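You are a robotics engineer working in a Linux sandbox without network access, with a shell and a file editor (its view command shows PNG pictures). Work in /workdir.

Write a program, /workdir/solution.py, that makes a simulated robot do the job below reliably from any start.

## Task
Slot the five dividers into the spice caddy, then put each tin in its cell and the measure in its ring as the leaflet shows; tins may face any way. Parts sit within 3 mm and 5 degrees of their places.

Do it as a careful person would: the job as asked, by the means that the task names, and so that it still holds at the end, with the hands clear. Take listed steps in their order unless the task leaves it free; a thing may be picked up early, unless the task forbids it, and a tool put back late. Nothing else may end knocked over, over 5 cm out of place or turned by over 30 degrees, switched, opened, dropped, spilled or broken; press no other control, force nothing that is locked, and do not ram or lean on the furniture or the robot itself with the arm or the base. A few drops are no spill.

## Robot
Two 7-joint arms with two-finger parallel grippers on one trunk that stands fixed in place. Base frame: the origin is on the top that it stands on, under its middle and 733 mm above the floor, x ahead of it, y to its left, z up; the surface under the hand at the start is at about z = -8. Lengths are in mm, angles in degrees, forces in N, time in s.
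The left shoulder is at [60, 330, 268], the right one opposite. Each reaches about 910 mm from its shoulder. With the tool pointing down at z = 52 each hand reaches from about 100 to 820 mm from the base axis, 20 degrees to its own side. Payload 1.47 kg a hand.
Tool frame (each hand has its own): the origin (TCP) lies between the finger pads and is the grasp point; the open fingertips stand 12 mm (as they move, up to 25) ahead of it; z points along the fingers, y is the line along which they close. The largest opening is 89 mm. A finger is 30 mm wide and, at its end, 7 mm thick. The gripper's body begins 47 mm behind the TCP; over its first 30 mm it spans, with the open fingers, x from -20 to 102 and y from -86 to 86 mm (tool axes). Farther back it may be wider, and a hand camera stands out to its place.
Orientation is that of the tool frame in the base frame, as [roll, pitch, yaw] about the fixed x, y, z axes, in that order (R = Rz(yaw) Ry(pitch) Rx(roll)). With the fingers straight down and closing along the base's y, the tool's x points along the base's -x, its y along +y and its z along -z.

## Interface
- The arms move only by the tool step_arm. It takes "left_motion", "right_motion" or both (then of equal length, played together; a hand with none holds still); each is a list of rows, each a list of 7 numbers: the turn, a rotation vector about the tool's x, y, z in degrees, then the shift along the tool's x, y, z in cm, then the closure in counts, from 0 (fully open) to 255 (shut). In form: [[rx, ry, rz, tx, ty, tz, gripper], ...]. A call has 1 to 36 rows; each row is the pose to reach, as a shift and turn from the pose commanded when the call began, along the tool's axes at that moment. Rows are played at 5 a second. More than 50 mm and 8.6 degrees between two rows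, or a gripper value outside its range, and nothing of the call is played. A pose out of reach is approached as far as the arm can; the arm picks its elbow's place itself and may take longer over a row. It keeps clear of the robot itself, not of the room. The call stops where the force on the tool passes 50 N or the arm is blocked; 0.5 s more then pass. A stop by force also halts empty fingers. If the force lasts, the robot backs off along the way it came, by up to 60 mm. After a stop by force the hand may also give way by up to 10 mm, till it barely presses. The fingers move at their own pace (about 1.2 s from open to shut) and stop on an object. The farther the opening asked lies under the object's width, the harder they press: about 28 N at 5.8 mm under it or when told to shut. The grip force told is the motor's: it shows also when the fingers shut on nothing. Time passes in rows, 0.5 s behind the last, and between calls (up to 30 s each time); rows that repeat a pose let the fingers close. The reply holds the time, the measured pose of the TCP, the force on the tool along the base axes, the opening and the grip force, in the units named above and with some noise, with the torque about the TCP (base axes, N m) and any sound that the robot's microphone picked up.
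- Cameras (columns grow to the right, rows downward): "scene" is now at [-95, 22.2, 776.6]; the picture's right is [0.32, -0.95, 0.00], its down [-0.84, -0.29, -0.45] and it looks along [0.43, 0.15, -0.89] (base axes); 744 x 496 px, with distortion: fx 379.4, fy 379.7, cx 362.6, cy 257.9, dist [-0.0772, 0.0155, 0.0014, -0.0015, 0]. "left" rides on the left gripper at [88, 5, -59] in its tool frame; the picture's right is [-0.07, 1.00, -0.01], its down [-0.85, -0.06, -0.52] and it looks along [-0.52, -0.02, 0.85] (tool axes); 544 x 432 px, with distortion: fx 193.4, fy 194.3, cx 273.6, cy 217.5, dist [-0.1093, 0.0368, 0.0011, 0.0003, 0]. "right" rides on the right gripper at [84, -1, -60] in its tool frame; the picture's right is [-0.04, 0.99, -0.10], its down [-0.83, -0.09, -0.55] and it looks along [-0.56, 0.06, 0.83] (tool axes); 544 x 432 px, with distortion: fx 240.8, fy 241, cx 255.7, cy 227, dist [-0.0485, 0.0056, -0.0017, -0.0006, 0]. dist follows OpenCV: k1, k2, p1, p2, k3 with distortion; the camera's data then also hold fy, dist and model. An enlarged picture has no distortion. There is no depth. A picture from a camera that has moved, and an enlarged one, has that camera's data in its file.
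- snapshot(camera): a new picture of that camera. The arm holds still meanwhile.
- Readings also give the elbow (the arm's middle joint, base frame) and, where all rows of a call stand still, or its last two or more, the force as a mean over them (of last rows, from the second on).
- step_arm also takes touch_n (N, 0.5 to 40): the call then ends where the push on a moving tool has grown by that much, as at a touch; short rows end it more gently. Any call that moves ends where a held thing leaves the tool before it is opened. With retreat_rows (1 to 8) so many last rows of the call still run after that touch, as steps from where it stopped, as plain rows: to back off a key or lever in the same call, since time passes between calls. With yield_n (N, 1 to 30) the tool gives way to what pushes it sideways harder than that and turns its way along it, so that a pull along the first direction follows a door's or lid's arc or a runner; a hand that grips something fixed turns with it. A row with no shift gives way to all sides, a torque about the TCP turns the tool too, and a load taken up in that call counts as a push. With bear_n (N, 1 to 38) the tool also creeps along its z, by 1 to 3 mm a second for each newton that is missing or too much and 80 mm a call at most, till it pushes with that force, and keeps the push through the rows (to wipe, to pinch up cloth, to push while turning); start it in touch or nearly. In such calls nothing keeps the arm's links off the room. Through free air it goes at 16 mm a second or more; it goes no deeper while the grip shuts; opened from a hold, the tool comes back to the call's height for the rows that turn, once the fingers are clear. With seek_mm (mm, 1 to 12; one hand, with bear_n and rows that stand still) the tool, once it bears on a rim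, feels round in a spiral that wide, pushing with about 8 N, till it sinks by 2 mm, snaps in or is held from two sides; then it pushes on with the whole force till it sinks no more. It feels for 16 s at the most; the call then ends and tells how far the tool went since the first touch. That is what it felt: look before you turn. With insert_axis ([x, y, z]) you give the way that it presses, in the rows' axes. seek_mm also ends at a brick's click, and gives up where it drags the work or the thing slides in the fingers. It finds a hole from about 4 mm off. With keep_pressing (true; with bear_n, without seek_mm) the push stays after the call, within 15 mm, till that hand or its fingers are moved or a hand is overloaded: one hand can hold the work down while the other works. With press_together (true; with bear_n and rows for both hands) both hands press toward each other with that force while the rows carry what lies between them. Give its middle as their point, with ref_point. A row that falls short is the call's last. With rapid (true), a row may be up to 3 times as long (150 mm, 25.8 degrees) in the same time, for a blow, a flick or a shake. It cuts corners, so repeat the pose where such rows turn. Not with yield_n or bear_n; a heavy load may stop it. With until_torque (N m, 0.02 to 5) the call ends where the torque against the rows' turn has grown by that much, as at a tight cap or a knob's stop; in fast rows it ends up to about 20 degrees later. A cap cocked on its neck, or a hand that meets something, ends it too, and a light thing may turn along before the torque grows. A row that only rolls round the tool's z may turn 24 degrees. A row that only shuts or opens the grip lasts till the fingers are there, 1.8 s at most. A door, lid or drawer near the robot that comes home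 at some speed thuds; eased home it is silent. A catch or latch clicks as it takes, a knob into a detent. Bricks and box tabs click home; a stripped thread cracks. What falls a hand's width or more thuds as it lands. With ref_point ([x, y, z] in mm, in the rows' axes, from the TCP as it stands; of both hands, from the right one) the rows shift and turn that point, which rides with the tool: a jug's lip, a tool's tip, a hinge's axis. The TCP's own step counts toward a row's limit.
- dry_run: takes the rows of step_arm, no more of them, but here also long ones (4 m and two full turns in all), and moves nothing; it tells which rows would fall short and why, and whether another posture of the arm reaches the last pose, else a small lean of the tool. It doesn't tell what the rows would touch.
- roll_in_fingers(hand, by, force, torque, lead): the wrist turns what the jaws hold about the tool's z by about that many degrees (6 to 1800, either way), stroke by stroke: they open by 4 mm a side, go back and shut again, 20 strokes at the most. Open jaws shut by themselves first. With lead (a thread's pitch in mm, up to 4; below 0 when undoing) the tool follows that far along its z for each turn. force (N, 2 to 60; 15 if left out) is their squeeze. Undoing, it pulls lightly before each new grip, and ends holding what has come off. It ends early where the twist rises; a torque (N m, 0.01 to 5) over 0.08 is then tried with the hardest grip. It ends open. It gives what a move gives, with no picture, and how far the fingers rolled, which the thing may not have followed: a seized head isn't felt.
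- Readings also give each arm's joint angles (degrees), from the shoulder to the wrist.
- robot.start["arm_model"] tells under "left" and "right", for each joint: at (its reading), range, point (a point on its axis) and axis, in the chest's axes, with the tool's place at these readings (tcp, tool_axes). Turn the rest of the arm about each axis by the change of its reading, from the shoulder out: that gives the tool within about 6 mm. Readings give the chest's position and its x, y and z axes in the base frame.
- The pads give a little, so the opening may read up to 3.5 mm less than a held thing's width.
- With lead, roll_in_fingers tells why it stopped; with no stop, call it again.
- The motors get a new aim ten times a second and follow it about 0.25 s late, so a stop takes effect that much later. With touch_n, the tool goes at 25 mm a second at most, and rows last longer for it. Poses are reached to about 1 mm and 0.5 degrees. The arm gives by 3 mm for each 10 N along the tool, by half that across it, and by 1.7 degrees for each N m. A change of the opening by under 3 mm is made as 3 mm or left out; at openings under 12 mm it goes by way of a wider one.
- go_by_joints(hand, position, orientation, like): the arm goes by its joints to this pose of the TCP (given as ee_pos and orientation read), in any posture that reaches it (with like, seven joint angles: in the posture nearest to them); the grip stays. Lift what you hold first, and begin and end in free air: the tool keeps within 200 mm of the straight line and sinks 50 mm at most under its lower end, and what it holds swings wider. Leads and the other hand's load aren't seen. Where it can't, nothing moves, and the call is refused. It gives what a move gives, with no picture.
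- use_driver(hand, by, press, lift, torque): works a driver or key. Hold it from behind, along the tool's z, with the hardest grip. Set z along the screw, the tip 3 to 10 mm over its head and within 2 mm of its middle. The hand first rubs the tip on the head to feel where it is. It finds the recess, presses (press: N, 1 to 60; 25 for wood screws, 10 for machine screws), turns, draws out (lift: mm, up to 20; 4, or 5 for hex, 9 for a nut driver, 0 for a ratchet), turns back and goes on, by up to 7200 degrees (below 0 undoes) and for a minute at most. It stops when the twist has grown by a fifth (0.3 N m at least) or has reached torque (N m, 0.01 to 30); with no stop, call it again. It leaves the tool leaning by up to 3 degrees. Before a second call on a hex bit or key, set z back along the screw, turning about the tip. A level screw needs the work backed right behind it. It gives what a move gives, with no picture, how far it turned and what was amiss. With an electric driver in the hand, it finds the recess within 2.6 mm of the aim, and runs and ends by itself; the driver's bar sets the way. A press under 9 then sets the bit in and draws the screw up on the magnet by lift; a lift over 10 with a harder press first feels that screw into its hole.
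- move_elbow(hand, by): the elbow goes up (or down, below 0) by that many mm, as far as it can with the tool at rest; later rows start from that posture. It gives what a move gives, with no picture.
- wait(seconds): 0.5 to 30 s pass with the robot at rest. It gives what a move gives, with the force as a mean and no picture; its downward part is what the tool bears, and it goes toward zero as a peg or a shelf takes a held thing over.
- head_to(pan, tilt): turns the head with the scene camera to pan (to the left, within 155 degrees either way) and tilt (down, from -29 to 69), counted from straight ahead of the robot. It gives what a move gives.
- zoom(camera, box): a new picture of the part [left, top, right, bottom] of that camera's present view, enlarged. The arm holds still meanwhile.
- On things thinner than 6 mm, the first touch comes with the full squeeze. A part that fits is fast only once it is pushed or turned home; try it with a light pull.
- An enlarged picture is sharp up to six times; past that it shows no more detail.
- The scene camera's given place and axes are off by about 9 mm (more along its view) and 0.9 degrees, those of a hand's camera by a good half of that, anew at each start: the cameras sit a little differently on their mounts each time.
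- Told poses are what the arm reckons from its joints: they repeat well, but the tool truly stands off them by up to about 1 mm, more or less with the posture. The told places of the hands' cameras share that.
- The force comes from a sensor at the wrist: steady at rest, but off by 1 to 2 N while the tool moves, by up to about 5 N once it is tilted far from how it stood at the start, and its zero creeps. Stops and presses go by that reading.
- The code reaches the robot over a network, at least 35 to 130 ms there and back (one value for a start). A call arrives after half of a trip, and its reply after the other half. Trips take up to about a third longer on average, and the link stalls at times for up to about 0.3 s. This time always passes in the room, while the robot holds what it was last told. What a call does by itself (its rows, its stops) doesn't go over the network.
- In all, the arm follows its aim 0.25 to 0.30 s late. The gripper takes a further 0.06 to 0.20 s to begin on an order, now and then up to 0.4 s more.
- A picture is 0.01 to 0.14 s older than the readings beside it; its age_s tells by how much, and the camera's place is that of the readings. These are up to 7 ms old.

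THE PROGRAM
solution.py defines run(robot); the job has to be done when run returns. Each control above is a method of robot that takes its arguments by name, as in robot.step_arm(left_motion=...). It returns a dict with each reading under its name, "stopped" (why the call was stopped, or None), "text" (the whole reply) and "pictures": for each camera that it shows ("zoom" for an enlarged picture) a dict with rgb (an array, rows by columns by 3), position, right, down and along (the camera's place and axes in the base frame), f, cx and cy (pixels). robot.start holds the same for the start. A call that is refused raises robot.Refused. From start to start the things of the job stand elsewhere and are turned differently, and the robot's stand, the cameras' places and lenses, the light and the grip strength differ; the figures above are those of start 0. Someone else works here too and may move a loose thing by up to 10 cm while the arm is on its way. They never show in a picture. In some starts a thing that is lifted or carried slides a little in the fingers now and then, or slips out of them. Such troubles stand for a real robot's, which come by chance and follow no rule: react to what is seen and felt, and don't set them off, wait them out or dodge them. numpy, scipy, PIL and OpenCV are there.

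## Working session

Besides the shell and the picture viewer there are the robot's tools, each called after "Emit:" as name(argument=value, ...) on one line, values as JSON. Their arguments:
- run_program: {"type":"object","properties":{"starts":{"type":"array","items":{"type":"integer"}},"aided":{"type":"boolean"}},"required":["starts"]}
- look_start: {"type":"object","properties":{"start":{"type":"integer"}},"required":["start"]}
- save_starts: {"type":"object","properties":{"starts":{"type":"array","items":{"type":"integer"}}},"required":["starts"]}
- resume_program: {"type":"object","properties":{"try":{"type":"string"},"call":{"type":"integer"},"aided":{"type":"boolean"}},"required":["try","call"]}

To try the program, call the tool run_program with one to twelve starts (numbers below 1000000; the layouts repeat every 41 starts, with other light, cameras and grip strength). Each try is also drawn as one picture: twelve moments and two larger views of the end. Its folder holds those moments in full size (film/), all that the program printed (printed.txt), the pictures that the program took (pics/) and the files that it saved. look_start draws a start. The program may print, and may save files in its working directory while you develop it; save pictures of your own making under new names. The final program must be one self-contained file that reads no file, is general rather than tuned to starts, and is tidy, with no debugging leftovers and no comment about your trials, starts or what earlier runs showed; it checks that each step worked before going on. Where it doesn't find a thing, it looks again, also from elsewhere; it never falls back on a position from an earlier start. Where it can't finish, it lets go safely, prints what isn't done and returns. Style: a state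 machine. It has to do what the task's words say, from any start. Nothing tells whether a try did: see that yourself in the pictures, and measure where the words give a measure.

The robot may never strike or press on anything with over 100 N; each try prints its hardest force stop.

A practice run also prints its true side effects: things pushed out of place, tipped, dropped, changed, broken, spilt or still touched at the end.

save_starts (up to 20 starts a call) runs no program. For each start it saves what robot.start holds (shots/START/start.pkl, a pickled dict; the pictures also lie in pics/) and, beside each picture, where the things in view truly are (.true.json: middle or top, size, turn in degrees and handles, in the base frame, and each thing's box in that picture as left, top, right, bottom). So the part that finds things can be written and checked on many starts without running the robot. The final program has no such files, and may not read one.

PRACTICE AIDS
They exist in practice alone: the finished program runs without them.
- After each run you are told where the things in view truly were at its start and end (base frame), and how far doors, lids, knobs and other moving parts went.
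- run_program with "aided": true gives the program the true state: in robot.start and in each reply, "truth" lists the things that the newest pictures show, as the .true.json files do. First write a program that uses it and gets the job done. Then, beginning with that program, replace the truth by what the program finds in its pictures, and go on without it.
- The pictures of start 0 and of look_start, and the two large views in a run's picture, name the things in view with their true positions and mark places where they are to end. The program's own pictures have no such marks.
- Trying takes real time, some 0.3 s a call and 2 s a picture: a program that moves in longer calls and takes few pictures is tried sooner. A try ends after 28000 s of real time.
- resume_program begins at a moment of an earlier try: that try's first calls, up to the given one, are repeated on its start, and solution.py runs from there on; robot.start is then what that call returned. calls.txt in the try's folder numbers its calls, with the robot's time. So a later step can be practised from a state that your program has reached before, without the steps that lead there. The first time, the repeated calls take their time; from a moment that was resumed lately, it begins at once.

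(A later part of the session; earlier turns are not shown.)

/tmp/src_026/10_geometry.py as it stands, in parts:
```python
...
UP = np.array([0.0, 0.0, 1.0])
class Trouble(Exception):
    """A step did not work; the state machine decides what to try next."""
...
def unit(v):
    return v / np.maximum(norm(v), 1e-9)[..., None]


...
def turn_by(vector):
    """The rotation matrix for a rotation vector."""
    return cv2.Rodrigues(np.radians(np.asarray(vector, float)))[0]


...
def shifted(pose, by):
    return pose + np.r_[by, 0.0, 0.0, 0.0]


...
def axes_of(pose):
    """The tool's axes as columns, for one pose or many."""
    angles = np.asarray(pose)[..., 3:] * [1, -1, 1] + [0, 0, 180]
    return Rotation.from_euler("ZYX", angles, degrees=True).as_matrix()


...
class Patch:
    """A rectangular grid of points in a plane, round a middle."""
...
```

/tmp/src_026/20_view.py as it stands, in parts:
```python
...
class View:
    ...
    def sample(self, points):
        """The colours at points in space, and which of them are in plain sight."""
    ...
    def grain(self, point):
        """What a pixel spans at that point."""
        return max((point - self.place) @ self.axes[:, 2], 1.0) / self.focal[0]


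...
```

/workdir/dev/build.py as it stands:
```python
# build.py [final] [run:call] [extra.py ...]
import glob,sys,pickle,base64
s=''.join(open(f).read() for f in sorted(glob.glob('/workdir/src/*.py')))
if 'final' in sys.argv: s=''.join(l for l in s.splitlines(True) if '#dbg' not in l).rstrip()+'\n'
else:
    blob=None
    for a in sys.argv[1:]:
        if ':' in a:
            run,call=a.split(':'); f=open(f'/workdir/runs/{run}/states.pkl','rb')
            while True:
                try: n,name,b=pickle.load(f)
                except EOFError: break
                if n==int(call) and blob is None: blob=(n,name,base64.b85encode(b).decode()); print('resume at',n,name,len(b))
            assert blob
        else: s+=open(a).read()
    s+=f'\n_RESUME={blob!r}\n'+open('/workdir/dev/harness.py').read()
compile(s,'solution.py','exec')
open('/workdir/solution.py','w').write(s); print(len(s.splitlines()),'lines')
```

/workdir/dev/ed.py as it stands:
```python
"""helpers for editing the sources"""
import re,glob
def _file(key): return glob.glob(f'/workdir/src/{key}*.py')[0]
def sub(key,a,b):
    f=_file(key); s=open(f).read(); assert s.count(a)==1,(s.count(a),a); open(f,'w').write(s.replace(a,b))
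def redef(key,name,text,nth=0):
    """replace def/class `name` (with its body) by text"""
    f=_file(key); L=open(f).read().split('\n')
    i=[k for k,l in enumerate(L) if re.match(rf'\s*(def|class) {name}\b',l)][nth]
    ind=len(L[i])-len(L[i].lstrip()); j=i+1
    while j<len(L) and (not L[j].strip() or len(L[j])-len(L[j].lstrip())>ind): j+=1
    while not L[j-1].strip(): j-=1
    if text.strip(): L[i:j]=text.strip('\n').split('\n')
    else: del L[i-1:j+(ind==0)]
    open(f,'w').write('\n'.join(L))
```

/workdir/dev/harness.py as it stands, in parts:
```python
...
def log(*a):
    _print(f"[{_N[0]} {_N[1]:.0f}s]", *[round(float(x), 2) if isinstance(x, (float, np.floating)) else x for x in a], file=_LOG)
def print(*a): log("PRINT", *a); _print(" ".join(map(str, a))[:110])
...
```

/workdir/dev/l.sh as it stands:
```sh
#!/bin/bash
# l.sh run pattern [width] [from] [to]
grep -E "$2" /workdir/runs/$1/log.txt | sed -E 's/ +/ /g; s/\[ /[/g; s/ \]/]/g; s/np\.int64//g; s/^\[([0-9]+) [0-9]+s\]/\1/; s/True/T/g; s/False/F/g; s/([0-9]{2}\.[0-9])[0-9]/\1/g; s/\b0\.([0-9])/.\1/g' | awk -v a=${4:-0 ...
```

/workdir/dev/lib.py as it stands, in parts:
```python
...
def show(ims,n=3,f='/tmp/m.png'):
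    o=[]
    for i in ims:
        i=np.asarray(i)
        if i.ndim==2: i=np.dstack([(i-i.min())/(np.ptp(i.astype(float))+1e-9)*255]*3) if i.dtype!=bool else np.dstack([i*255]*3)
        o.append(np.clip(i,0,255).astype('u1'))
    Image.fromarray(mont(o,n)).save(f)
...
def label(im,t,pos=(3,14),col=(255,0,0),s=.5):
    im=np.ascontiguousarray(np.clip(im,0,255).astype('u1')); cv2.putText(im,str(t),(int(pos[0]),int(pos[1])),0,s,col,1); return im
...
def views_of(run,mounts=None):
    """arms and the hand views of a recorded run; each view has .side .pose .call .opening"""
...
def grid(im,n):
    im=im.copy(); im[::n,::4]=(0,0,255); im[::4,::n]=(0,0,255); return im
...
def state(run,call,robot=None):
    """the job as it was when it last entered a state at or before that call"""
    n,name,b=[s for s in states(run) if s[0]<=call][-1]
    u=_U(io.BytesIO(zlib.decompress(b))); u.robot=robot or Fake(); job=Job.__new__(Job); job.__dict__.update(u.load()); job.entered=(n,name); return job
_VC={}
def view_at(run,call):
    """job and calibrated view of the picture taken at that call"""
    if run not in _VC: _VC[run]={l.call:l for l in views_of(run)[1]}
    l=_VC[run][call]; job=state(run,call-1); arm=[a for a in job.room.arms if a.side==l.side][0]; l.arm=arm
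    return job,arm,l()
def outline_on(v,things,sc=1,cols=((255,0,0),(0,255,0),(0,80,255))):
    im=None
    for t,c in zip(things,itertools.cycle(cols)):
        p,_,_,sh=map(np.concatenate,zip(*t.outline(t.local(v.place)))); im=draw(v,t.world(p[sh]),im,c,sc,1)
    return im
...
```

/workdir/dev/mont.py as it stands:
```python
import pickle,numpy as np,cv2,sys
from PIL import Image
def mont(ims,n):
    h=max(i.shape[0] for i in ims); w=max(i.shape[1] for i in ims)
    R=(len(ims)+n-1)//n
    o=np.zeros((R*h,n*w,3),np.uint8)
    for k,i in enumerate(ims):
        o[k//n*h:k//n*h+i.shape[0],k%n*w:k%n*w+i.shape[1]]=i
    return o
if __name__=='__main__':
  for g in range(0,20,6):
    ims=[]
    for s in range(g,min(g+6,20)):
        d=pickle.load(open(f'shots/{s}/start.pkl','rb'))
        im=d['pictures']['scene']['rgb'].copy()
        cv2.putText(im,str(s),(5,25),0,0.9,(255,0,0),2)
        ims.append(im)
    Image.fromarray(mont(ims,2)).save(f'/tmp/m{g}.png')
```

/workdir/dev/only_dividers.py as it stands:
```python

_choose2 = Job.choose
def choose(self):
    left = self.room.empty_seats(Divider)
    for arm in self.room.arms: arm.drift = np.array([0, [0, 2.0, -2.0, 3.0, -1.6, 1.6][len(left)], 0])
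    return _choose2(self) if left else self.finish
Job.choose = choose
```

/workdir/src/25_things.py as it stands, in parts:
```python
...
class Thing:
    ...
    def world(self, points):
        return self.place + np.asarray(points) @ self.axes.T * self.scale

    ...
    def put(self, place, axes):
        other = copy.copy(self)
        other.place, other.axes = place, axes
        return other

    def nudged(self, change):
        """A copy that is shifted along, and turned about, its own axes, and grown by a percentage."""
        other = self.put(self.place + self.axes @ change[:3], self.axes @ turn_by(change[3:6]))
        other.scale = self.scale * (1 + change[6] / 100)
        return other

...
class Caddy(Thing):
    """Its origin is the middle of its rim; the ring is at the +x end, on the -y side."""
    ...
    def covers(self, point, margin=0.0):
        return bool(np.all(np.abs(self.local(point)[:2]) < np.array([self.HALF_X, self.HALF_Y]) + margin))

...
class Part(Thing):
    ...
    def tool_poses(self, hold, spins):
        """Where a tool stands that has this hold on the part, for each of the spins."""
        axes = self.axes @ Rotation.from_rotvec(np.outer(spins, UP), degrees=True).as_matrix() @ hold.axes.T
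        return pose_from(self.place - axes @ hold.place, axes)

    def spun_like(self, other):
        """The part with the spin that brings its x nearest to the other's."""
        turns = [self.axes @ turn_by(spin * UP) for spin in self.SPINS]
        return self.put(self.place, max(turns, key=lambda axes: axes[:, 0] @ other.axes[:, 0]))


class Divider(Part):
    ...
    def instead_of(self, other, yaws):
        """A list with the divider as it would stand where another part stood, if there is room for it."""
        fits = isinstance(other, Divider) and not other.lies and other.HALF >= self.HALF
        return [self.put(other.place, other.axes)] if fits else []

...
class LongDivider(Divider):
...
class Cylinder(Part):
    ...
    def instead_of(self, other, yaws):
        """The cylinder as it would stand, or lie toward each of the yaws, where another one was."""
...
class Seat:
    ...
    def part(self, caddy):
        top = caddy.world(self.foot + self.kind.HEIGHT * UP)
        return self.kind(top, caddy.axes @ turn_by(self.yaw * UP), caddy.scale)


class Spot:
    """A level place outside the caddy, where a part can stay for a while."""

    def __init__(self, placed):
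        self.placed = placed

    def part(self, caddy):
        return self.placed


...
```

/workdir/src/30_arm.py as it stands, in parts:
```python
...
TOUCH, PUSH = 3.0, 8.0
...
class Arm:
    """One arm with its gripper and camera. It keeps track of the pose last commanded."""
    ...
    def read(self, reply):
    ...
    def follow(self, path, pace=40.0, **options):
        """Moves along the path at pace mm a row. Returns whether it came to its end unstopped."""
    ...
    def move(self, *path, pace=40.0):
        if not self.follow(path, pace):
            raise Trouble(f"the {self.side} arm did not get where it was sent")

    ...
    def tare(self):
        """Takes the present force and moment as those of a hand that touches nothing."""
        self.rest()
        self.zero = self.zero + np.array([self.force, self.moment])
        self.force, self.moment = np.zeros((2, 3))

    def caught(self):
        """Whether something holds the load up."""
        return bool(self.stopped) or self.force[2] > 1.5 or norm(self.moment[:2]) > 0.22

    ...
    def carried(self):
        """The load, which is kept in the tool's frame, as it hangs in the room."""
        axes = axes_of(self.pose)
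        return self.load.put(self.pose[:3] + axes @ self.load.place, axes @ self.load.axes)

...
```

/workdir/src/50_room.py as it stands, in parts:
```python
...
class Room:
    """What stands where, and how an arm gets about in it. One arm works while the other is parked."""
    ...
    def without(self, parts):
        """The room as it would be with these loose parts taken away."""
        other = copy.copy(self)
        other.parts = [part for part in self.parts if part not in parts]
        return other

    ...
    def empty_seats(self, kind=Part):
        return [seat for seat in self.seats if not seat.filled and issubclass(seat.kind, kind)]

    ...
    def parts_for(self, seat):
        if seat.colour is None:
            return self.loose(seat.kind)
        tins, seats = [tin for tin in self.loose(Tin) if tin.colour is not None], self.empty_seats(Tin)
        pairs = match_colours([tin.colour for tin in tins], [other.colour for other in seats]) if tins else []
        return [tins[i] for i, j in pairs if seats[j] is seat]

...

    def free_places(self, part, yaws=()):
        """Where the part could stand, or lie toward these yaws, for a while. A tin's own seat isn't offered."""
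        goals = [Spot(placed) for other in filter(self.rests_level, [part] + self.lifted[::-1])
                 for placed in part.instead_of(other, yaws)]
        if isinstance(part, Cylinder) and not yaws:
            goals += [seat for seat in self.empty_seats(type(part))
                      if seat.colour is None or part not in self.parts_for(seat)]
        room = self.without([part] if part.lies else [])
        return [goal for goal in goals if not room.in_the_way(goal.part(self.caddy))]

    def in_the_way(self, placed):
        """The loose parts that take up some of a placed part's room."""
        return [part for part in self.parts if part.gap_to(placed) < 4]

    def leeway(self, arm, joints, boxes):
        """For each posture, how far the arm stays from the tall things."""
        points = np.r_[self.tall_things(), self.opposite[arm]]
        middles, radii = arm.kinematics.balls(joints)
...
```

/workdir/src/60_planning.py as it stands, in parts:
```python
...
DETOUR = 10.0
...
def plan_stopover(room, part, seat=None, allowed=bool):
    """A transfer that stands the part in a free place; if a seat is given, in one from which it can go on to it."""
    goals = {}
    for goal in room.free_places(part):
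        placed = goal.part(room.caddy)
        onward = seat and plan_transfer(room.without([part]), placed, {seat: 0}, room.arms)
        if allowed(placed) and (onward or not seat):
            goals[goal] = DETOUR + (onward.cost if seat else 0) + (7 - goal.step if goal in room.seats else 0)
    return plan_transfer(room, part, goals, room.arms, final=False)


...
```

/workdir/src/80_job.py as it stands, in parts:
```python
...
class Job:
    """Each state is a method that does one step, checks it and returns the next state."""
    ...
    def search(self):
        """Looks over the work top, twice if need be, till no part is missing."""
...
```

Emit:
resume_program(try="026_start25", call=215)

```text
start 25: the program ran to its end; ended at 378 s after 18 calls; force stops 0; side effects: sc long1 is still touched; picture: runs/028_start25/film.png
truly, at the start (base frame, mm): bamboo spice caddy middle [562.0, -143.0, -159.0], turned -6.0 degrees; long caddy divider middle [495.0, -531.0, -160.0], turned -15.0 degrees; long caddy divider middle [506.0, -489.0, -160.0], turned -15.0 degrees; short caddy divider middle [518.0, -447.0, -160.0], turned -15.0 degrees; short caddy divider middle [529.0, -405.0, -160.0], turned -15.0 degrees; short caddy divider middle [540.0, -363.0, -160.0], turned -15.0 degrees; caraway tin middle [568.0, 110.0, -146.0], turned -124.0 degrees; cayenne tin middle [646.0, 258.0, -146.0], turned 139.0 degrees; cinnamon tin middle [440.0, 110.0, -146.0], turned -3.0 degrees; fennel tin middle [444.0, 300.0, -146.0], turned -26.0 degrees; garlic tin middle [644.0, 85.0, -146.0], turned -97.0 degrees; juniper tin middle [449.0, 183.0, -146.0], turned 57.0 degrees; nigella tin middle [782.0, 304.0, -150.0], turned -148.0 degrees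; oregano tin middle [509.0, 110.0, -146.0], turned 155.0 degrees; paprika tin middle [762.0, 162.0, -150.0], turned 24.0 degrees; poppy tin middle [574.0, 269.0, -146.0], turned 172.0 degrees
truly, at the end (base frame, mm): bamboo spice caddy middle [562.0, -143.0, -159.0], turned -6.0 degrees; long caddy divider middle [547.0, -112.0, -154.0], turned -6.0 degrees; long caddy divider middle [513.0, 55.0, 62.0], turned -30.0 degrees; short caddy divider middle [517.0, -447.0, -160.0], turned -15.0 degrees; short caddy divider middle [529.0, -405.0, -160.0], turned -15.0 degrees; short caddy divider middle [540.0, -363.0, -160.0], turned -15.0 degrees; caraway tin middle [568.0, 110.0, -146.0], turned -124.0 degrees; cayenne tin middle [646.0, 258.0, -146.0], turned 139.0 degrees; cinnamon tin middle [440.0, 110.0, -146.0], turned -3.0 degrees; fennel tin middle [444.0, 300.0, -146.0], turned -26.0 degrees; garlic tin middle [644.0, 85.0, -146.0], turned -97.0 degrees; juniper tin middle [449.0, 183.0, -146.0], turned 57.0 degrees; nigella tin middle [782.0, 304.0, -150.0], turned -148.0 degrees; oregano tin middle [509.0, 110.0, -146.0], turned 155.0 degrees; paprika tin middle [762.0, 162.0, -150.0], turned 24.0 degrees; poppy tin middle [574.0, 269.0, -146.0], turned 172.0 degrees
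CRASH ^^^^^^^^^^^^^^^^^^^^^^^^^^^^^^^^^^^^^^^
  File "solution.py", line 866, in read
    self.force, self.moment = reading("wrist_force") - self.zero[0], reading("moment") - self.zero[1]
                                                       ^^^^^^^^^
AttributeError: 'Arm' object has no attribute 'zero'
```

```bash
cd /workdir && dev/l.sh 028_start25 "PLAN|close|grip|handover|dip|slide|work|TROUBLE|pressed|put back" 90 | head -90
```

```text
215 PLAN long divider spot right 5.9 F [620.1 -496.5 -149.3 -15.0 -0. -0.] [500. 0. 31.8 6
225 close [.25 -.81 -.54] 69.5 .81
229 grip 27.2 5.8 [.15 -.06 2.22 -.24 0. -.1] [-.3 0. .3]
 taker.grip(RECEIVING)
 File "solution.py", line 1019, in grip
```

```bash
cd /workdir && printf 'Room.lifted = []\nArm.zero = np.zeros((2, 3))\n' > /tmp/x.py && python3 dev/build.py dev/only_dividers.py /tmp/x.py 026_start25:215
```

```text
resume at 215 identify 106652
2422 lines
```

Emit:
resume_program(try="026_start25", call=215)

```text
start 25: the program ran to its end; ended at 433 s after 61 calls; force stops 0; side effects: sc long1 is still touched; picture: runs/029_start25/film.png
truly, at the start (base frame, mm): bamboo spice caddy middle [562.0, -143.0, -159.0], turned -6.0 degrees; long caddy divider middle [495.0, -531.0, -160.0], turned -15.0 degrees; long caddy divider middle [506.0, -489.0, -160.0], turned -15.0 degrees; short caddy divider middle [518.0, -447.0, -160.0], turned -15.0 degrees; short caddy divider middle [529.0, -405.0, -160.0], turned -15.0 degrees; short caddy divider middle [540.0, -363.0, -160.0], turned -15.0 degrees; caraway tin middle [568.0, 110.0, -146.0], turned -124.0 degrees; cayenne tin middle [646.0, 258.0, -146.0], turned 139.0 degrees; cinnamon tin middle [440.0, 110.0, -146.0], turned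 -3.0 degrees; fennel tin middle [444.0, 300.0, -146.0], turned -26.0 degrees; garlic tin middle [644.0, 85.0, -146.0], turned -97.0 degrees; juniper tin middle [449.0, 183.0, -146.0], turned 57.0 degrees; nigella tin middle [782.0, 304.0, -150.0], turned -148.0 degrees; oregano tin middle [509.0, 110.0, -146.0], turned 155.0 degrees; paprika tin middle [762.0, 162.0, -150.0], turned 24.0 degrees; poppy tin middle [574.0, 269.0, -146.0], turned 172.0 degrees
truly, at the end (base frame, mm): bamboo spice caddy middle [564.0, -143.0, -159.0], turned -5.0 degrees; long caddy divider middle [549.0, -112.0, -154.0], turned -5.0 degrees; long caddy divider middle [508.0, -105.0, 76.0], turned -44.0 degrees; short caddy divider middle [517.0, -447.0, -160.0], turned -15.0 degrees; short caddy divider middle [529.0, -405.0, -160.0], turned -15.0 degrees; short caddy divider middle [540.0, -363.0, -160.0], turned -15.0 degrees; caraway tin middle [568.0, 110.0, -146.0], turned -124.0 degrees; cayenne tin middle [646.0, 258.0, -146.0], turned 139.0 degrees; cinnamon tin middle [440.0, 110.0, -146.0], turned -3.0 degrees; fennel tin middle [444.0, 300.0, -146.0], turned -26.0 degrees; garlic tin middle [644.0, 85.0, -146.0], turned -97.0 degrees; juniper tin middle [449.0, 183.0, -146.0], turned 57.0 degrees; nigella tin middle [782.0, 304.0, -150.0], turned -148.0 degrees; oregano tin middle [509.0, 110.0, -146.0], turned 155.0 degrees; paprika tin middle [762.0, 162.0, -150.0], turned 24.0 degrees; poppy tin middle [574.0, 269.0, -146.0], turned 172.0 degrees
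Giving up: there is no place to put the long divider down.
Giving up: there is no place to put the long divider down.
Giving up: there is no place to put the long divider down.
Not done: long divider 2, short divider 1, short divider 2, short divider 3, tin 1 of row 1, tin 2 of row 1, t
```

```bash
cd /workdir && dev/l.sh 029_start25 "PLAN|close|grip|handover|dip|slide|work|TROUBLE|pressed|put back" 80 | head -100
```

```text
215 PLAN long divider spot right 5.9 F [620.1 -496.5 -149.3 -15.0 -0. -0.] [500.
225 close [.2 -1.05 -.63] 69.6 .81
229 grip 27.2 5.8 [-.32 -.08 2.61 -.17 .1 .2] [0. -.1 .4]
237 handover 6.0 27.2 [.5 2.1 1.] [.7 -1. -.6] [.14 .38 -.42 .21 -.06 .09]
249 dip T [.3 .4 .1] [.05 -.06 .01]
250 slide 0 T [-5.6 -.7 -2.6] [.03 .04 -.07]
251 slide -1.4 T [-4.7 -.7 -3.] [.06 -0. -.08]
252 slide 1.4 T [-4.8 -.5 -2.7] [.13 -.01 -.12]
253 slide -2.8 T [-5.7 -.9 -3.2] [.08 .06 -.12]
254 slide 2.8 T [-4.3 -.4 -2.] [.08 -.01 -.09]
254 TROUBLE the long divider did not find its slot
259 TROUBLE there is no place to put the long divider down
264 TROUBLE there is no place to put the long divider down
268 TROUBLE there is no place to put the long divider down
272 TROUBLE there is no place to put the long divider down
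276 TROUBLE there is no place to put the long divider down
276 TROUBLE there is no place to put the long divider down
276 TROUBLE there is no place to put the long divider down
```

```bash
cd /workdir && dev/l.sh 029_start25 "." 120 236 259 | grep -v slide; cat > /tmp/t.py <<'EOF'
exec(open('/workdir/dev/lib.py').read())
run='029_start25'; view_at(run,225); ims=[]
for c in [c for c in _VC[run] if 233<c<=259]:
    job,arm,v=view_at(run,c); j2=state(run,254); a2=j2.transfer.arm
    if arm.side==a2.side and c>237: arm.load=a2.load
    ims.append(label(outline_on(v,[j2.room.caddy]+([arm.carried()] if arm.load else [])),c))
print(a2.load.place,a2.load.axes,j2.transfer.place)
show(ims,3)
EOF
python3 /tmp/t.py
```

```text
237 handover 6.0 27.2 [.5 2.1 1.] [.7 -1. -.6] [.14 .38 -.42 .21 -.06 .09]
241 carry 
241 route 18 [[523.0, -48.0, 93.0, -13.0, -2.0, -23.0], [524.0, -167.0, -38.0, -6.0, 12.0, -.0]]
245 caddy [.35 .22 .81] .08 1.0 ((34), (78))
246 slot_in 
249 dip T [.3 .4 .1] [.05 -.06 .01]
254 TROUBLE the long divider did not find its slot
254 recover 
259 caddy [2.74 -.39 .14] .26 1.0 ((52), (66))
259 put_back 
259 TROUBLE there is no place to put the long divider down
259 recover Traceback (most recent call last):
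  File "/tmp/t.py", line 2, in <module>
    run='029_start25'; view_at(run,225); ims=[]
                       ~~~~~~~^^^^^^^^^
  File "<string>", line 129, in view_at
  File "<string>", line 66, in views_of
  File "/workdir/src/30_arm.py", line 156, in read
    self.force, self.moment = reading("wrist_force") - self.zero[0], reading("moment") - self.zero[1]
                                                       ^^^^^^^^^
AttributeError: 'Arm' object has no attribute 'zero'
```

View /tmp/m.png

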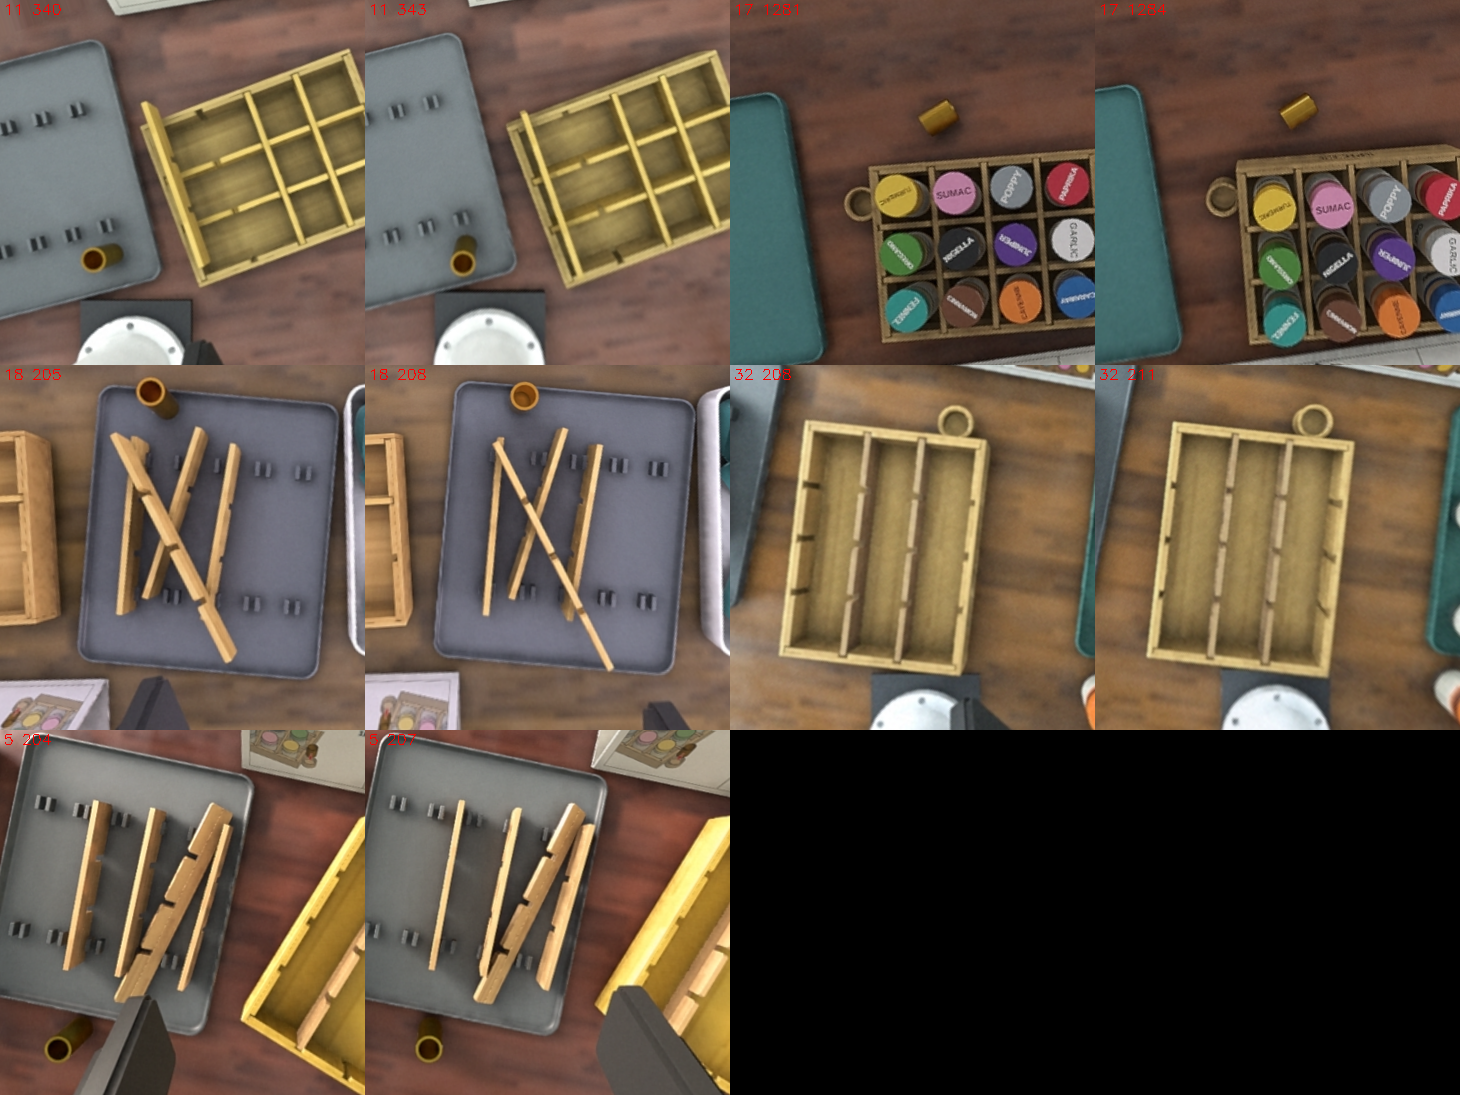

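```bash
cd /workdir && echo 'Arm.zero=np.zeros((2,3))' >> dev/lib.py && python3 /tmp/t.py
```

```text
[2.04 0.   9.02] [[ 0.98  0.    0.21]
 [-0.   -1.    0.  ]
 [ 0.21 -0.   -0.98]] [ 536.54 -167.8  -132.26   -5.6    12.     -0.  ]
```

View /tmp/m.png

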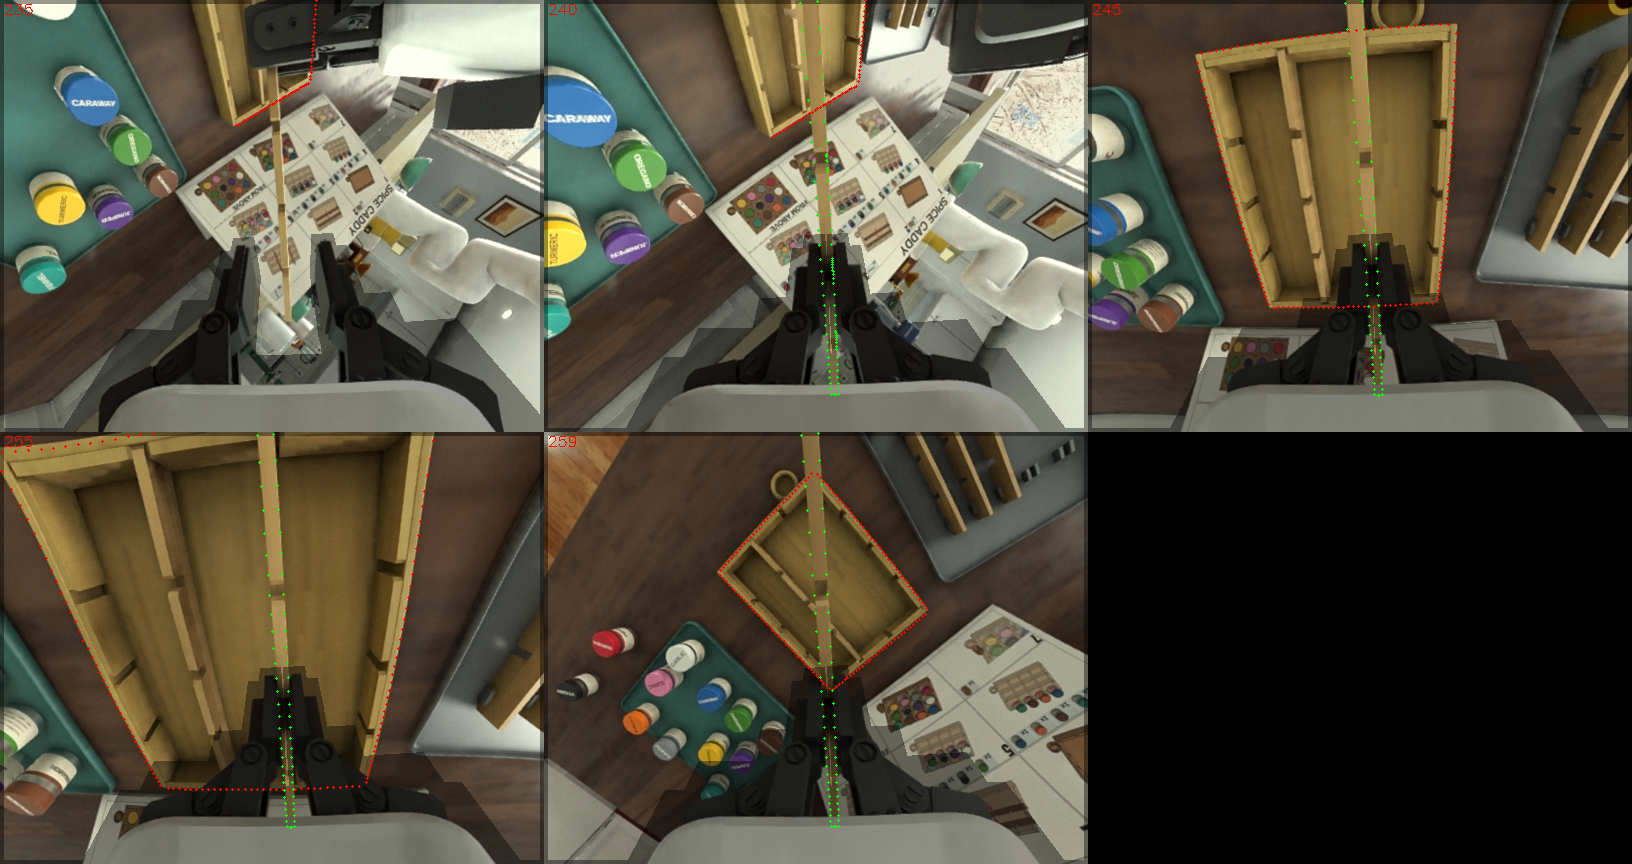

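```bash
cd /workdir && cat > /tmp/t.py <<'EOF'
exec(open('/workdir/dev/lib.py').read())
ims=[]
for run in ('026_start26','026_start21'):
  view_at(run,23) if 0 else None
  arms,L=views_of(run); C=[]
  for l in L:
    if not 150<l.call<330: continue
    job,arm,v=view_at(run,l.call); c=state(run,l.call+8).room.caddy
    if job.room.seats[2].filled or job.room.seats[4].filled: continue
    for x,s in itertools.product((-60,0,60),(1,-1)):
        p=Patch(c.world([x,90*s,-8]),(16,14),0.08,c.axes[:,0]*c.scale,-UP*c.scale)
        im,seen=v.sample(p.points); d=unit(v.place-p.middle)@(-s*c.axes[:,1])
        if seen.all() and d>0.3: C.append((v.grain(p.middle)/d,label(grid(im,25),f'{l.call} {v.grain(p.middle):.2f}')))
  ims+=[i for _,i in sorted(C,key=lambda t:t[0])[:3]]
show(ims,3)
EOF
python3 /tmp/t.py
```

```text
(no output)
```

View /tmp/m.png

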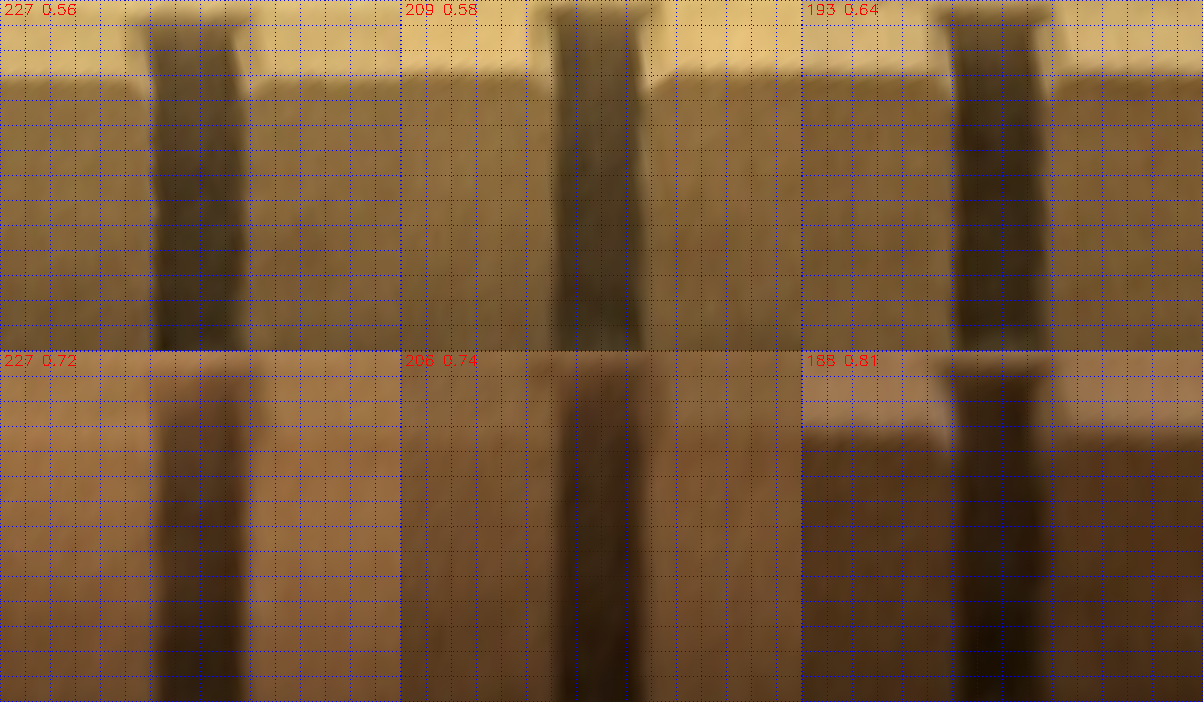

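```bash
cd /workdir && cat > /tmp/t.py <<'EOF'
import glob,re,collections
C=collections.Counter(); 
for f in sorted(glob.glob('runs/02[0-36]_*/log.txt')+glob.glob('runs/01[89]_*/log.txt')):
    L=open(f).read().split('\n')
    for i,l in enumerate(L):
        if re.search(r'\] +dip (True|False)',l):
            S=[x for x in L[i+1:i+9] if ' slide ' in x]; J=any('jiggled' in x for x in L[i+1:i+4])
            if J: print(f[5:-8],re.sub(' +',' ',l.split('dip')[1]),[x.split()[3] for x in S][-1:],'FAIL' if any('TROUBLE' in x for x in L[i:i+22]) else 'ok')
            elif S:
                fx=abs(float(S[-1].split('[')[2].split()[0])); C[round((float(S[-1].split()[3])-fx/4)*2)/2]+=1
print(sorted(C.items()))
EOF
python3 /tmp/t.py
```

```text
026_start19  True [-3.4 -1.1 -3.6] [ 0.09 0.29 -0.13] ['0.5'] FAIL
026_start23  True [-2.7 -1.2 -2.9] [ 0.02 0.23 -0.13] ['0.5'] FAIL
[(-0.5, 1), (0.0, 39), (0.5, 22), (1.0, 41), (1.5, 69), (2.0, 4), (2.5, 1), (3.0, 1), (3.5, 1), (5.0, 6)]
```

```bash
cd /workdir && cat > /tmp/e.py <<'EOF'
exec(open('/workdir/dev/ed.py').read())
redef('80','slot_in','''
    def slot_in(self):
        """Dips the divider's near end into its slot, slides it up to the wall and lets the far end in."""
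        arm = self.transfer.arm
        seated = self.transfer.goal.part(self.room.caddy).spun_like(arm.carried())

        def pose(ahead, aside, near, far):
            """With the divider's lower corners that far from their places, and that high over the rim."""
            pitch = (far - near) / (2 * seated.HALF * seated.scale)
            rise = Caddy.DEPTH * seated.scale + (near + far) / 2
            aside += getattr(self, "bias", 0)  #dbg
            change = np.array([ahead + seated.HEIGHT * pitch, aside, rise, 0, np.degrees(pitch), 0, 0])
            return seated.nudged(change).tool_poses(arm.load, [0])[0]

        def dips(aside, near):
            arm.follow([pose(-1, aside, near, near + 16)], 2, touch_n=PUSH)
            log("   dip", aside, near, not arm.stopped, (arm.force @ axes_of(arm.pose)).round(1), arm.moment @ axes_of(arm.pose))  #dbg
            return not arm.caught()

        arm.move(pose(-1, 0, 14, 30))
        arm.tare()
        for aside in (0, 1.5, -1.5, 3, -3):
            if aside:
                arm.move(shifted(arm.aim, 9 * UP), pose(-1, aside, 5, 21), pace=4)
            if dips(aside, -3) and dips(aside, -6):
                for ahead in (0.5, 2, 3.5, 5):
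                    arm.follow([pose(ahead, aside, -6, 8)], 1.5, touch_n=PUSH)
                    log("   slide", ahead, not arm.stopped, (arm.force @ axes_of(arm.pose)).round(1), arm.moment @ axes_of(arm.pose))  #dbg
                    if arm.force @ seated.axes[:, 0] < -0.7:
                        arm.follow([pose(ahead, aside, -6, -6)], 1, touch_n=PUSH)
                        return self.set_down
                break
        raise Trouble(f"the {seated.name} did not find its slot")
''')
EOF
python3 /tmp/e.py; grep -l "slide 5 " runs/02[0-36]_*/log.txt runs/01[89]_*/log.txt | while read f; do echo $f; grep -A3 "slide 5 " $f | cut -c1-90 | sed -E 's/ +/ /g'| grep -v work; done
cat > dev/only_dividers.py <<'EOF'

_choose2 = Job.choose
def choose(self):
    left = self.room.empty_seats(Divider)
    self.bias = [0, 2.0, -2.0, 3.0, -1.6, 1.6][len(left)]
    return _choose2(self) if left else self.finish
Job.choose = choose
EOF
cat > /tmp/x.py <<'EOF'
Room.lifted = [LongDivider([495.1, -530.6, -146.5], turn_by(-15.1 * UP), 0.9665)]
Arm.zero = np.zeros((2, 3))
EOF
python3 dev/build.py dev/only_dividers.py /tmp/x.py 026_start25:215
```

```text
runs/020_start37/log.txt
[162 232s] slide 5 True [ 0.1 -0.3 0.1] [-0.02 0.01 0. ]
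[162 232s] TROUBLE the long divider did not find its slot
[162 232s] recover
[167 237s] caddy [ 0.11 -0.5 0.33] 0.04 1.0 (np.int64(35), np.int64(77))
--
[294 429s] slide 5 True [-0.1 -0.1 0. ] [-0.02 0.03 0. ]
[294 429s] TROUBLE the short divider did not find its slot
[294 429s] recover
[299 435s] caddy [-0.33 -0.66 0.85] -0.03 1.0 (np.int64(60), np.int64(63))
--
[328 485s] slide 5 True [0.1 0.1 0. ] [ 0.02 0.03 -0. ]
[328 485s] TROUBLE the short divider did not find its slot
[328 485s] recover
[333 491s] caddy [-0.64 -0.57 0.35] -0.05 1.0 (np.int64(61), np.int64(64))
--
[362 539s] slide 5 True [-0. 0.2 -0. ] [ 0.02 0.02 -0.01]
[362 539s] TROUBLE the short divider did not find its slot
[362 539s] recover
[367 545s] caddy [-0.26 -0.48 0.62] -0.09 1.0 (np.int64(61), np.int64(63))
runs/019_start37/log.txt
[173 352s] slide 5 True [-0.2 -0.2 -0.2] [-0.08 0.02 0.02]
[173 352s] TROUBLE the long divider did not find its slot
[173 352s] recover
[178 357s] caddy [ 0.19 -0.8 0.63] 0.11 1.0 (np.int64(38), np.int64(77))
--
[205 399s] slide 5 True [-0.6 0.4 -0.1] [-0.12 0.02 0.1 ]
[205 399s] TROUBLE the long divider did not find its slot
[205 399s] recover
[210 404s] caddy [ 0.03 -0.53 0.73] 0.15 1.0 (np.int64(37), np.int64(77))
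resume at 215 identify 106652
2425 lines
```

Emit:
resume_program(try="026_start25", call=215)

```text
start 25: the program ran to its end; ended at 437 s after 66 calls; force stops 0; side effects: sc long1 is still touched; picture: runs/030_start25/film.png
truly, at the start (base frame, mm): bamboo spice caddy middle [562.0, -143.0, -159.0], turned -6.0 degrees; long caddy divider middle [495.0, -531.0, -160.0], turned -15.0 degrees; long caddy divider middle [506.0, -489.0, -160.0], turned -15.0 degrees; short caddy divider middle [518.0, -447.0, -160.0], turned -15.0 degrees; short caddy divider middle [529.0, -405.0, -160.0], turned -15.0 degrees; short caddy divider middle [540.0, -363.0, -160.0], turned -15.0 degrees; caraway tin middle [568.0, 110.0, -146.0], turned -124.0 degrees; cayenne tin middle [646.0, 258.0, -146.0], turned 139.0 degrees; cinnamon tin middle [440.0, 110.0, -146.0], turned -3.0 degrees; fennel tin middle [444.0, 300.0, -146.0], turned -26.0 degrees; garlic tin middle [644.0, 85.0, -146.0], turned -97.0 degrees; juniper tin middle [449.0, 183.0, -146.0], turned 57.0 degrees; nigella tin middle [782.0, 304.0, -150.0], turned -148.0 degrees; oregano tin middle [509.0, 110.0, -146.0], turned 155.0 degrees; paprika tin middle [762.0, 162.0, -150.0], turned 24.0 degrees; poppy tin middle [574.0, 269.0, -146.0], turned 172.0 degrees
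truly, at the end (base frame, mm): bamboo spice caddy middle [562.0, -143.0, -159.0], turned -6.0 degrees; long caddy divider middle [547.0, -112.0, -154.0], turned -6.0 degrees; long caddy divider middle [506.0, -104.0, 78.0], turned -44.0 degrees; short caddy divider middle [517.0, -447.0, -160.0], turned -15.0 degrees; short caddy divider middle [529.0, -405.0, -160.0], turned -15.0 degrees; short caddy divider middle [540.0, -363.0, -160.0], turned -15.0 degrees; caraway tin middle [568.0, 110.0, -146.0], turned -124.0 degrees; cayenne tin middle [646.0, 258.0, -146.0], turned 139.0 degrees; cinnamon tin middle [440.0, 110.0, -146.0], turned -3.0 degrees; fennel tin middle [444.0, 300.0, -146.0], turned -26.0 degrees; garlic tin middle [644.0, 85.0, -146.0], turned -97.0 degrees; juniper tin middle [449.0, 183.0, -146.0], turned 57.0 degrees; nigella tin middle [782.0, 304.0, -150.0], turned -148.0 degrees; oregano tin middle [509.0, 110.0, -146.0], turned 155.0 degrees; paprika tin middle [762.0, 162.0, -150.0], turned 24.0 degrees; poppy tin middle [574.0, 269.0, -146.0], turned 172.0 degrees
Giving up: there is no place to put the long divider down.
Giving up: there is no place to put the long divider down.
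Giving up: there is no place to put the long divider down.
Not done: long divider 2, short divider 1, short divider 2, short divider 3, tin 1 of row 1, tin 2 of row 1, t
```

```bash
cd /workdir && dev/l.sh 030_start25 "PLAN|dip|slide|work|TROUBLE|pressed|put back" 70 | head -100
```

```text
215 PLAN long divider spot right 5.9 F [620.1 -496.5 -149.3 -15.0 -0. 
249 dip 0 -3 T [-1.6 -.7 -3.] [-0. .21 -.05]
251 dip 1.5 -3 T [-1.7 -.5 -2.2] [.04 .19 -.05]
253 dip -1.5 -3 T [.2 -.6 -2.1] [-.01 .33 -.04]
255 dip 3 -3 T [-.4 .1 -.5] [-.01 .12 .02]
256 dip 3 -6 T [-2.3 -.4 -2.7] [-.03 .24 -.03]
258 dip -3 -3 T [.1 -.4 .5] [-.06 -.01 -.01]
259 dip -3 -6 T [-.5 -.3 -2.2] [-.05 .34 -.01]
259 TROUBLE the long divider did not find its slot
264 TROUBLE there is no place to put the long divider down
269 TROUBLE there is no place to put the long divider down
273 TROUBLE there is no place to put the long divider down
277 TROUBLE there is no place to put the long divider down
281 TROUBLE there is no place to put the long divider down
281 TROUBLE there is no place to put the long divider down
281 TROUBLE there is no place to put the long divider down
```

```bash
cd /workdir && cat > /tmp/e.py <<'EOF'
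exec(open('/workdir/dev/ed.py').read())
redef('80','slot_in','''
    def slot_in(self):
        """Dips the divider's near end into its slot, slides it up to the wall and lets the far end in."""
        arm = self.transfer.arm
        seated = self.transfer.goal.part(self.room.caddy).spun_like(arm.carried())

        def pose(ahead, aside, near, far):
            """With the divider's lower corners that far from their places, and that high over the rim."""
            pitch = (far - near) / (2 * seated.HALF * seated.scale)
            rise = Caddy.DEPTH * seated.scale + (near + far) / 2
            ahead, aside = np.array([ahead, aside]) + getattr(self, "bias", 0)  #dbg
            change = np.array([ahead + seated.HEIGHT * pitch, aside, rise, 0, np.degrees(pitch), 0, 0])
            return seated.nudged(change).tool_poses(arm.load, [0])[0]

        def dips(ahead, aside, depth):
            arm.follow([pose(ahead, aside, -depth, 16 - depth)], 2, touch_n=PUSH)
            log("   dip", ahead, aside, depth, not arm.stopped, (arm.force @ axes_of(arm.pose)).round(1), arm.moment @ axes_of(arm.pose))  #dbg
            return not arm.caught()

        arm.move(pose(-2, 0, 14, 30))
        arm.tare()
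        for ahead, aside in ((-2, 0), (0.5, 0), (-4.5, 0), (-2, 1.5), (-2, -1.5)):
            arm.move(pose(ahead, aside, 5, 21), pace=4)
            if dips(ahead, aside, 3) and dips(ahead, aside, 6):
                for further in (2.5, 4, 5.5, 7):
                    arm.follow([pose(ahead + further, aside, -6, 8)], 1.5, touch_n=PUSH)
                    log("   slide", further, not arm.stopped, (arm.force @ axes_of(arm.pose)).round(1), arm.moment @ axes_of(arm.pose))  #dbg
                    if arm.force @ seated.axes[:, 0] < -0.7:
                        arm.follow([pose(ahead + further, aside, -6, -6)], 1, touch_n=PUSH)
                        return self.set_down
                break
            arm.move(shifted(arm.aim, 8 * UP), pace=4)
        raise Trouble(f"the {seated.name} did not find its slot")
''')
redef('50','free_places','''
    def free_places(self, part, yaws=()):
        """Where the part could stand, or lie toward these yaws, for a while.

        A divider can also stand aslant on top of the caddy. A tin's own seat isn't offered.
        """
        goals = [Spot(placed) for other in filter(self.rests_level, [part] + self.lifted[::-1])
                 for placed in part.instead_of(other, yaws)]
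        if isinstance(part, Divider):
            top = self.caddy.world(part.HEIGHT * UP)
            goals += [Spot(part.put(top, self.caddy.axes @ turn_by(yaw * UP))) for yaw in (52, -52)]
        elif not yaws:
            goals += [seat for seat in self.empty_seats(type(part))
                      if seat.colour is None or part not in self.parts_for(seat)]
        room = self.without([part] if part.lies else [])
        return [goal for goal in goals if not room.in_the_way(goal.part(self.caddy))]
''')
sub('25','"""A level place outside the caddy, where a part can stay for a while."""','"""A level place where a part can stay for a while."""')
sub('60','''            goals[goal] = DETOUR + (onward.cost if seat else 0) + (7 - goal.step if goal in room.seats else 0)
''','''            hindrance = 7 - goal.step if goal in room.seats else DETOUR * room.caddy.covers(placed.middle)
            goals[goal] = DETOUR + (onward.cost if seat else 0) + hindrance
''')
EOF
python3 /tmp/e.py
cat > dev/only_dividers.py <<'EOF'

_choose2 = Job.choose
def choose(self):
    left = self.room.empty_seats(Divider)
    self.bias = np.array([(0, 0), (-2.5, 1.0), (0, -2.0), (3.0, 0), (0, 0), (0, 0)][len(left)]) * (self.setbacks == 0)
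    return _choose2(self) if left else self.finish
Job.choose = choose
_free = Room.free_places
Room.free_places = lambda *a: _free(*a)[-2:]
_slot = Job.slot_in
def slot_in(self):
    if self.setbacks == 0 and len(self.room.empty_seats(Divider)) in ():
        raise Trouble("practice")
    return _slot(self)
Job.slot_in = slot_in
EOF
python3 dev/build.py dev/only_dividers.py /tmp/x.py 026_start25:215
```

```text
resume at 215 identify 106652
2440 lines
```

Emit:
resume_program(try="026_start25", call=215)

```text
start 25: the program ran to its end; ended at 445 s after 64 calls; force stops 0; side effects: none; picture: runs/031_start25/film.png
truly, at the start (base frame, mm): bamboo spice caddy middle [562.0, -143.0, -159.0], turned -6.0 degrees; long caddy divider middle [495.0, -531.0, -160.0], turned -15.0 degrees; long caddy divider middle [506.0, -489.0, -160.0], turned -15.0 degrees; short caddy divider middle [518.0, -447.0, -160.0], turned -15.0 degrees; short caddy divider middle [529.0, -405.0, -160.0], turned -15.0 degrees; short caddy divider middle [540.0, -363.0, -160.0], turned -15.0 degrees; caraway tin middle [568.0, 110.0, -146.0], turned -124.0 degrees; cayenne tin middle [646.0, 258.0, -146.0], turned 139.0 degrees; cinnamon tin middle [440.0, 110.0, -146.0], turned -3.0 degrees; fennel tin middle [444.0, 300.0, -146.0], turned -26.0 degrees; garlic tin middle [644.0, 85.0, -146.0], turned -97.0 degrees; juniper tin middle [449.0, 183.0, -146.0], turned 57.0 degrees; nigella tin middle [782.0, 304.0, -150.0], turned -148.0 degrees; oregano tin middle [509.0, 110.0, -146.0], turned 155.0 degrees; paprika tin middle [762.0, 162.0, -150.0], turned 24.0 degrees; poppy tin middle [574.0, 269.0, -146.0], turned 172.0 degrees
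truly, at the end (base frame, mm): bamboo spice caddy middle [562.0, -143.0, -159.0], turned -6.0 degrees; long caddy divider middle [547.0, -112.0, -154.0], turned -6.0 degrees; long caddy divider middle [541.0, -169.0, -154.0], turned -6.0 degrees; short caddy divider middle [517.0, -447.0, -160.0], turned -15.0 degrees; short caddy divider middle [529.0, -405.0, -160.0], turned -15.0 degrees; short caddy divider middle [540.0, -363.0, -160.0], turned -15.0 degrees; caraway tin middle [568.0, 110.0, -146.0], turned -124.0 degrees; cayenne tin middle [646.0, 258.0, -146.0], turned 139.0 degrees; cinnamon tin middle [440.0, 110.0, -146.0], turned -3.0 degrees; fennel tin middle [444.0, 300.0, -146.0], turned -26.0 degrees; garlic tin middle [644.0, 85.0, -146.0], turned -97.0 degrees; juniper tin middle [449.0, 183.0, -146.0], turned 57.0 degrees; nigella tin middle [782.0, 304.0, -150.0], turned -148.0 degrees; oregano tin middle [509.0, 110.0, -146.0], turned 155.0 degrees; paprika tin middle [762.0, 162.0, -150.0], turned 24.0 degrees; poppy tin middle [574.0, 269.0, -146.0], turned 172.0 degrees
CRASH    b = _io.BytesIO(); _P(b).dump(job.__dict__); _pickle.dump((_N[0], state.__name__, _zlib.compress(b.getvalue())), _ST); _ST.flush()
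                       ~~~~~~~~~~^^^^^^^^^^^^^^
_pickle.PicklingError: Can't pickle <function warm_lightness at 0x7fea059194e0>: import of module '<run_path>' failed
```

```bash
cd /workdir && dev/l.sh 031_start25 "PLAN|close|dip|slide|work [1-9]|TROUBLE|pressed|put back" 70 | head -100
```

```text
215 PLAN long divider spot right 5.9 F [620.1 -496.5 -149.3 -15.0 -0. 
225 close [.26 -1.04 -.67] 69.5 .81
250 dip -2 0 3 T [-.3 -.1 .3] [-.01 .06 .01]
251 dip -2 0 6 T [-.2 -.3 -.3] [.02 .06 -.03]
252 slide 2.5 T [-.4 -.2 0.] [-.01 .06 -0.]
253 slide 4 T [-.4 -.1 .2] [-0. .07 -0.]
254 slide 5.5 T [-2.9 .2 -1.1] [-.03 .05 .03]
266 pressed -.14 [-.2 .3 1.1]
268 PLAN short divider short divider 3 right 2.17 T [516.3 -446.7 -139
279 close [-.13 .13 -.09] .66 1.0
```

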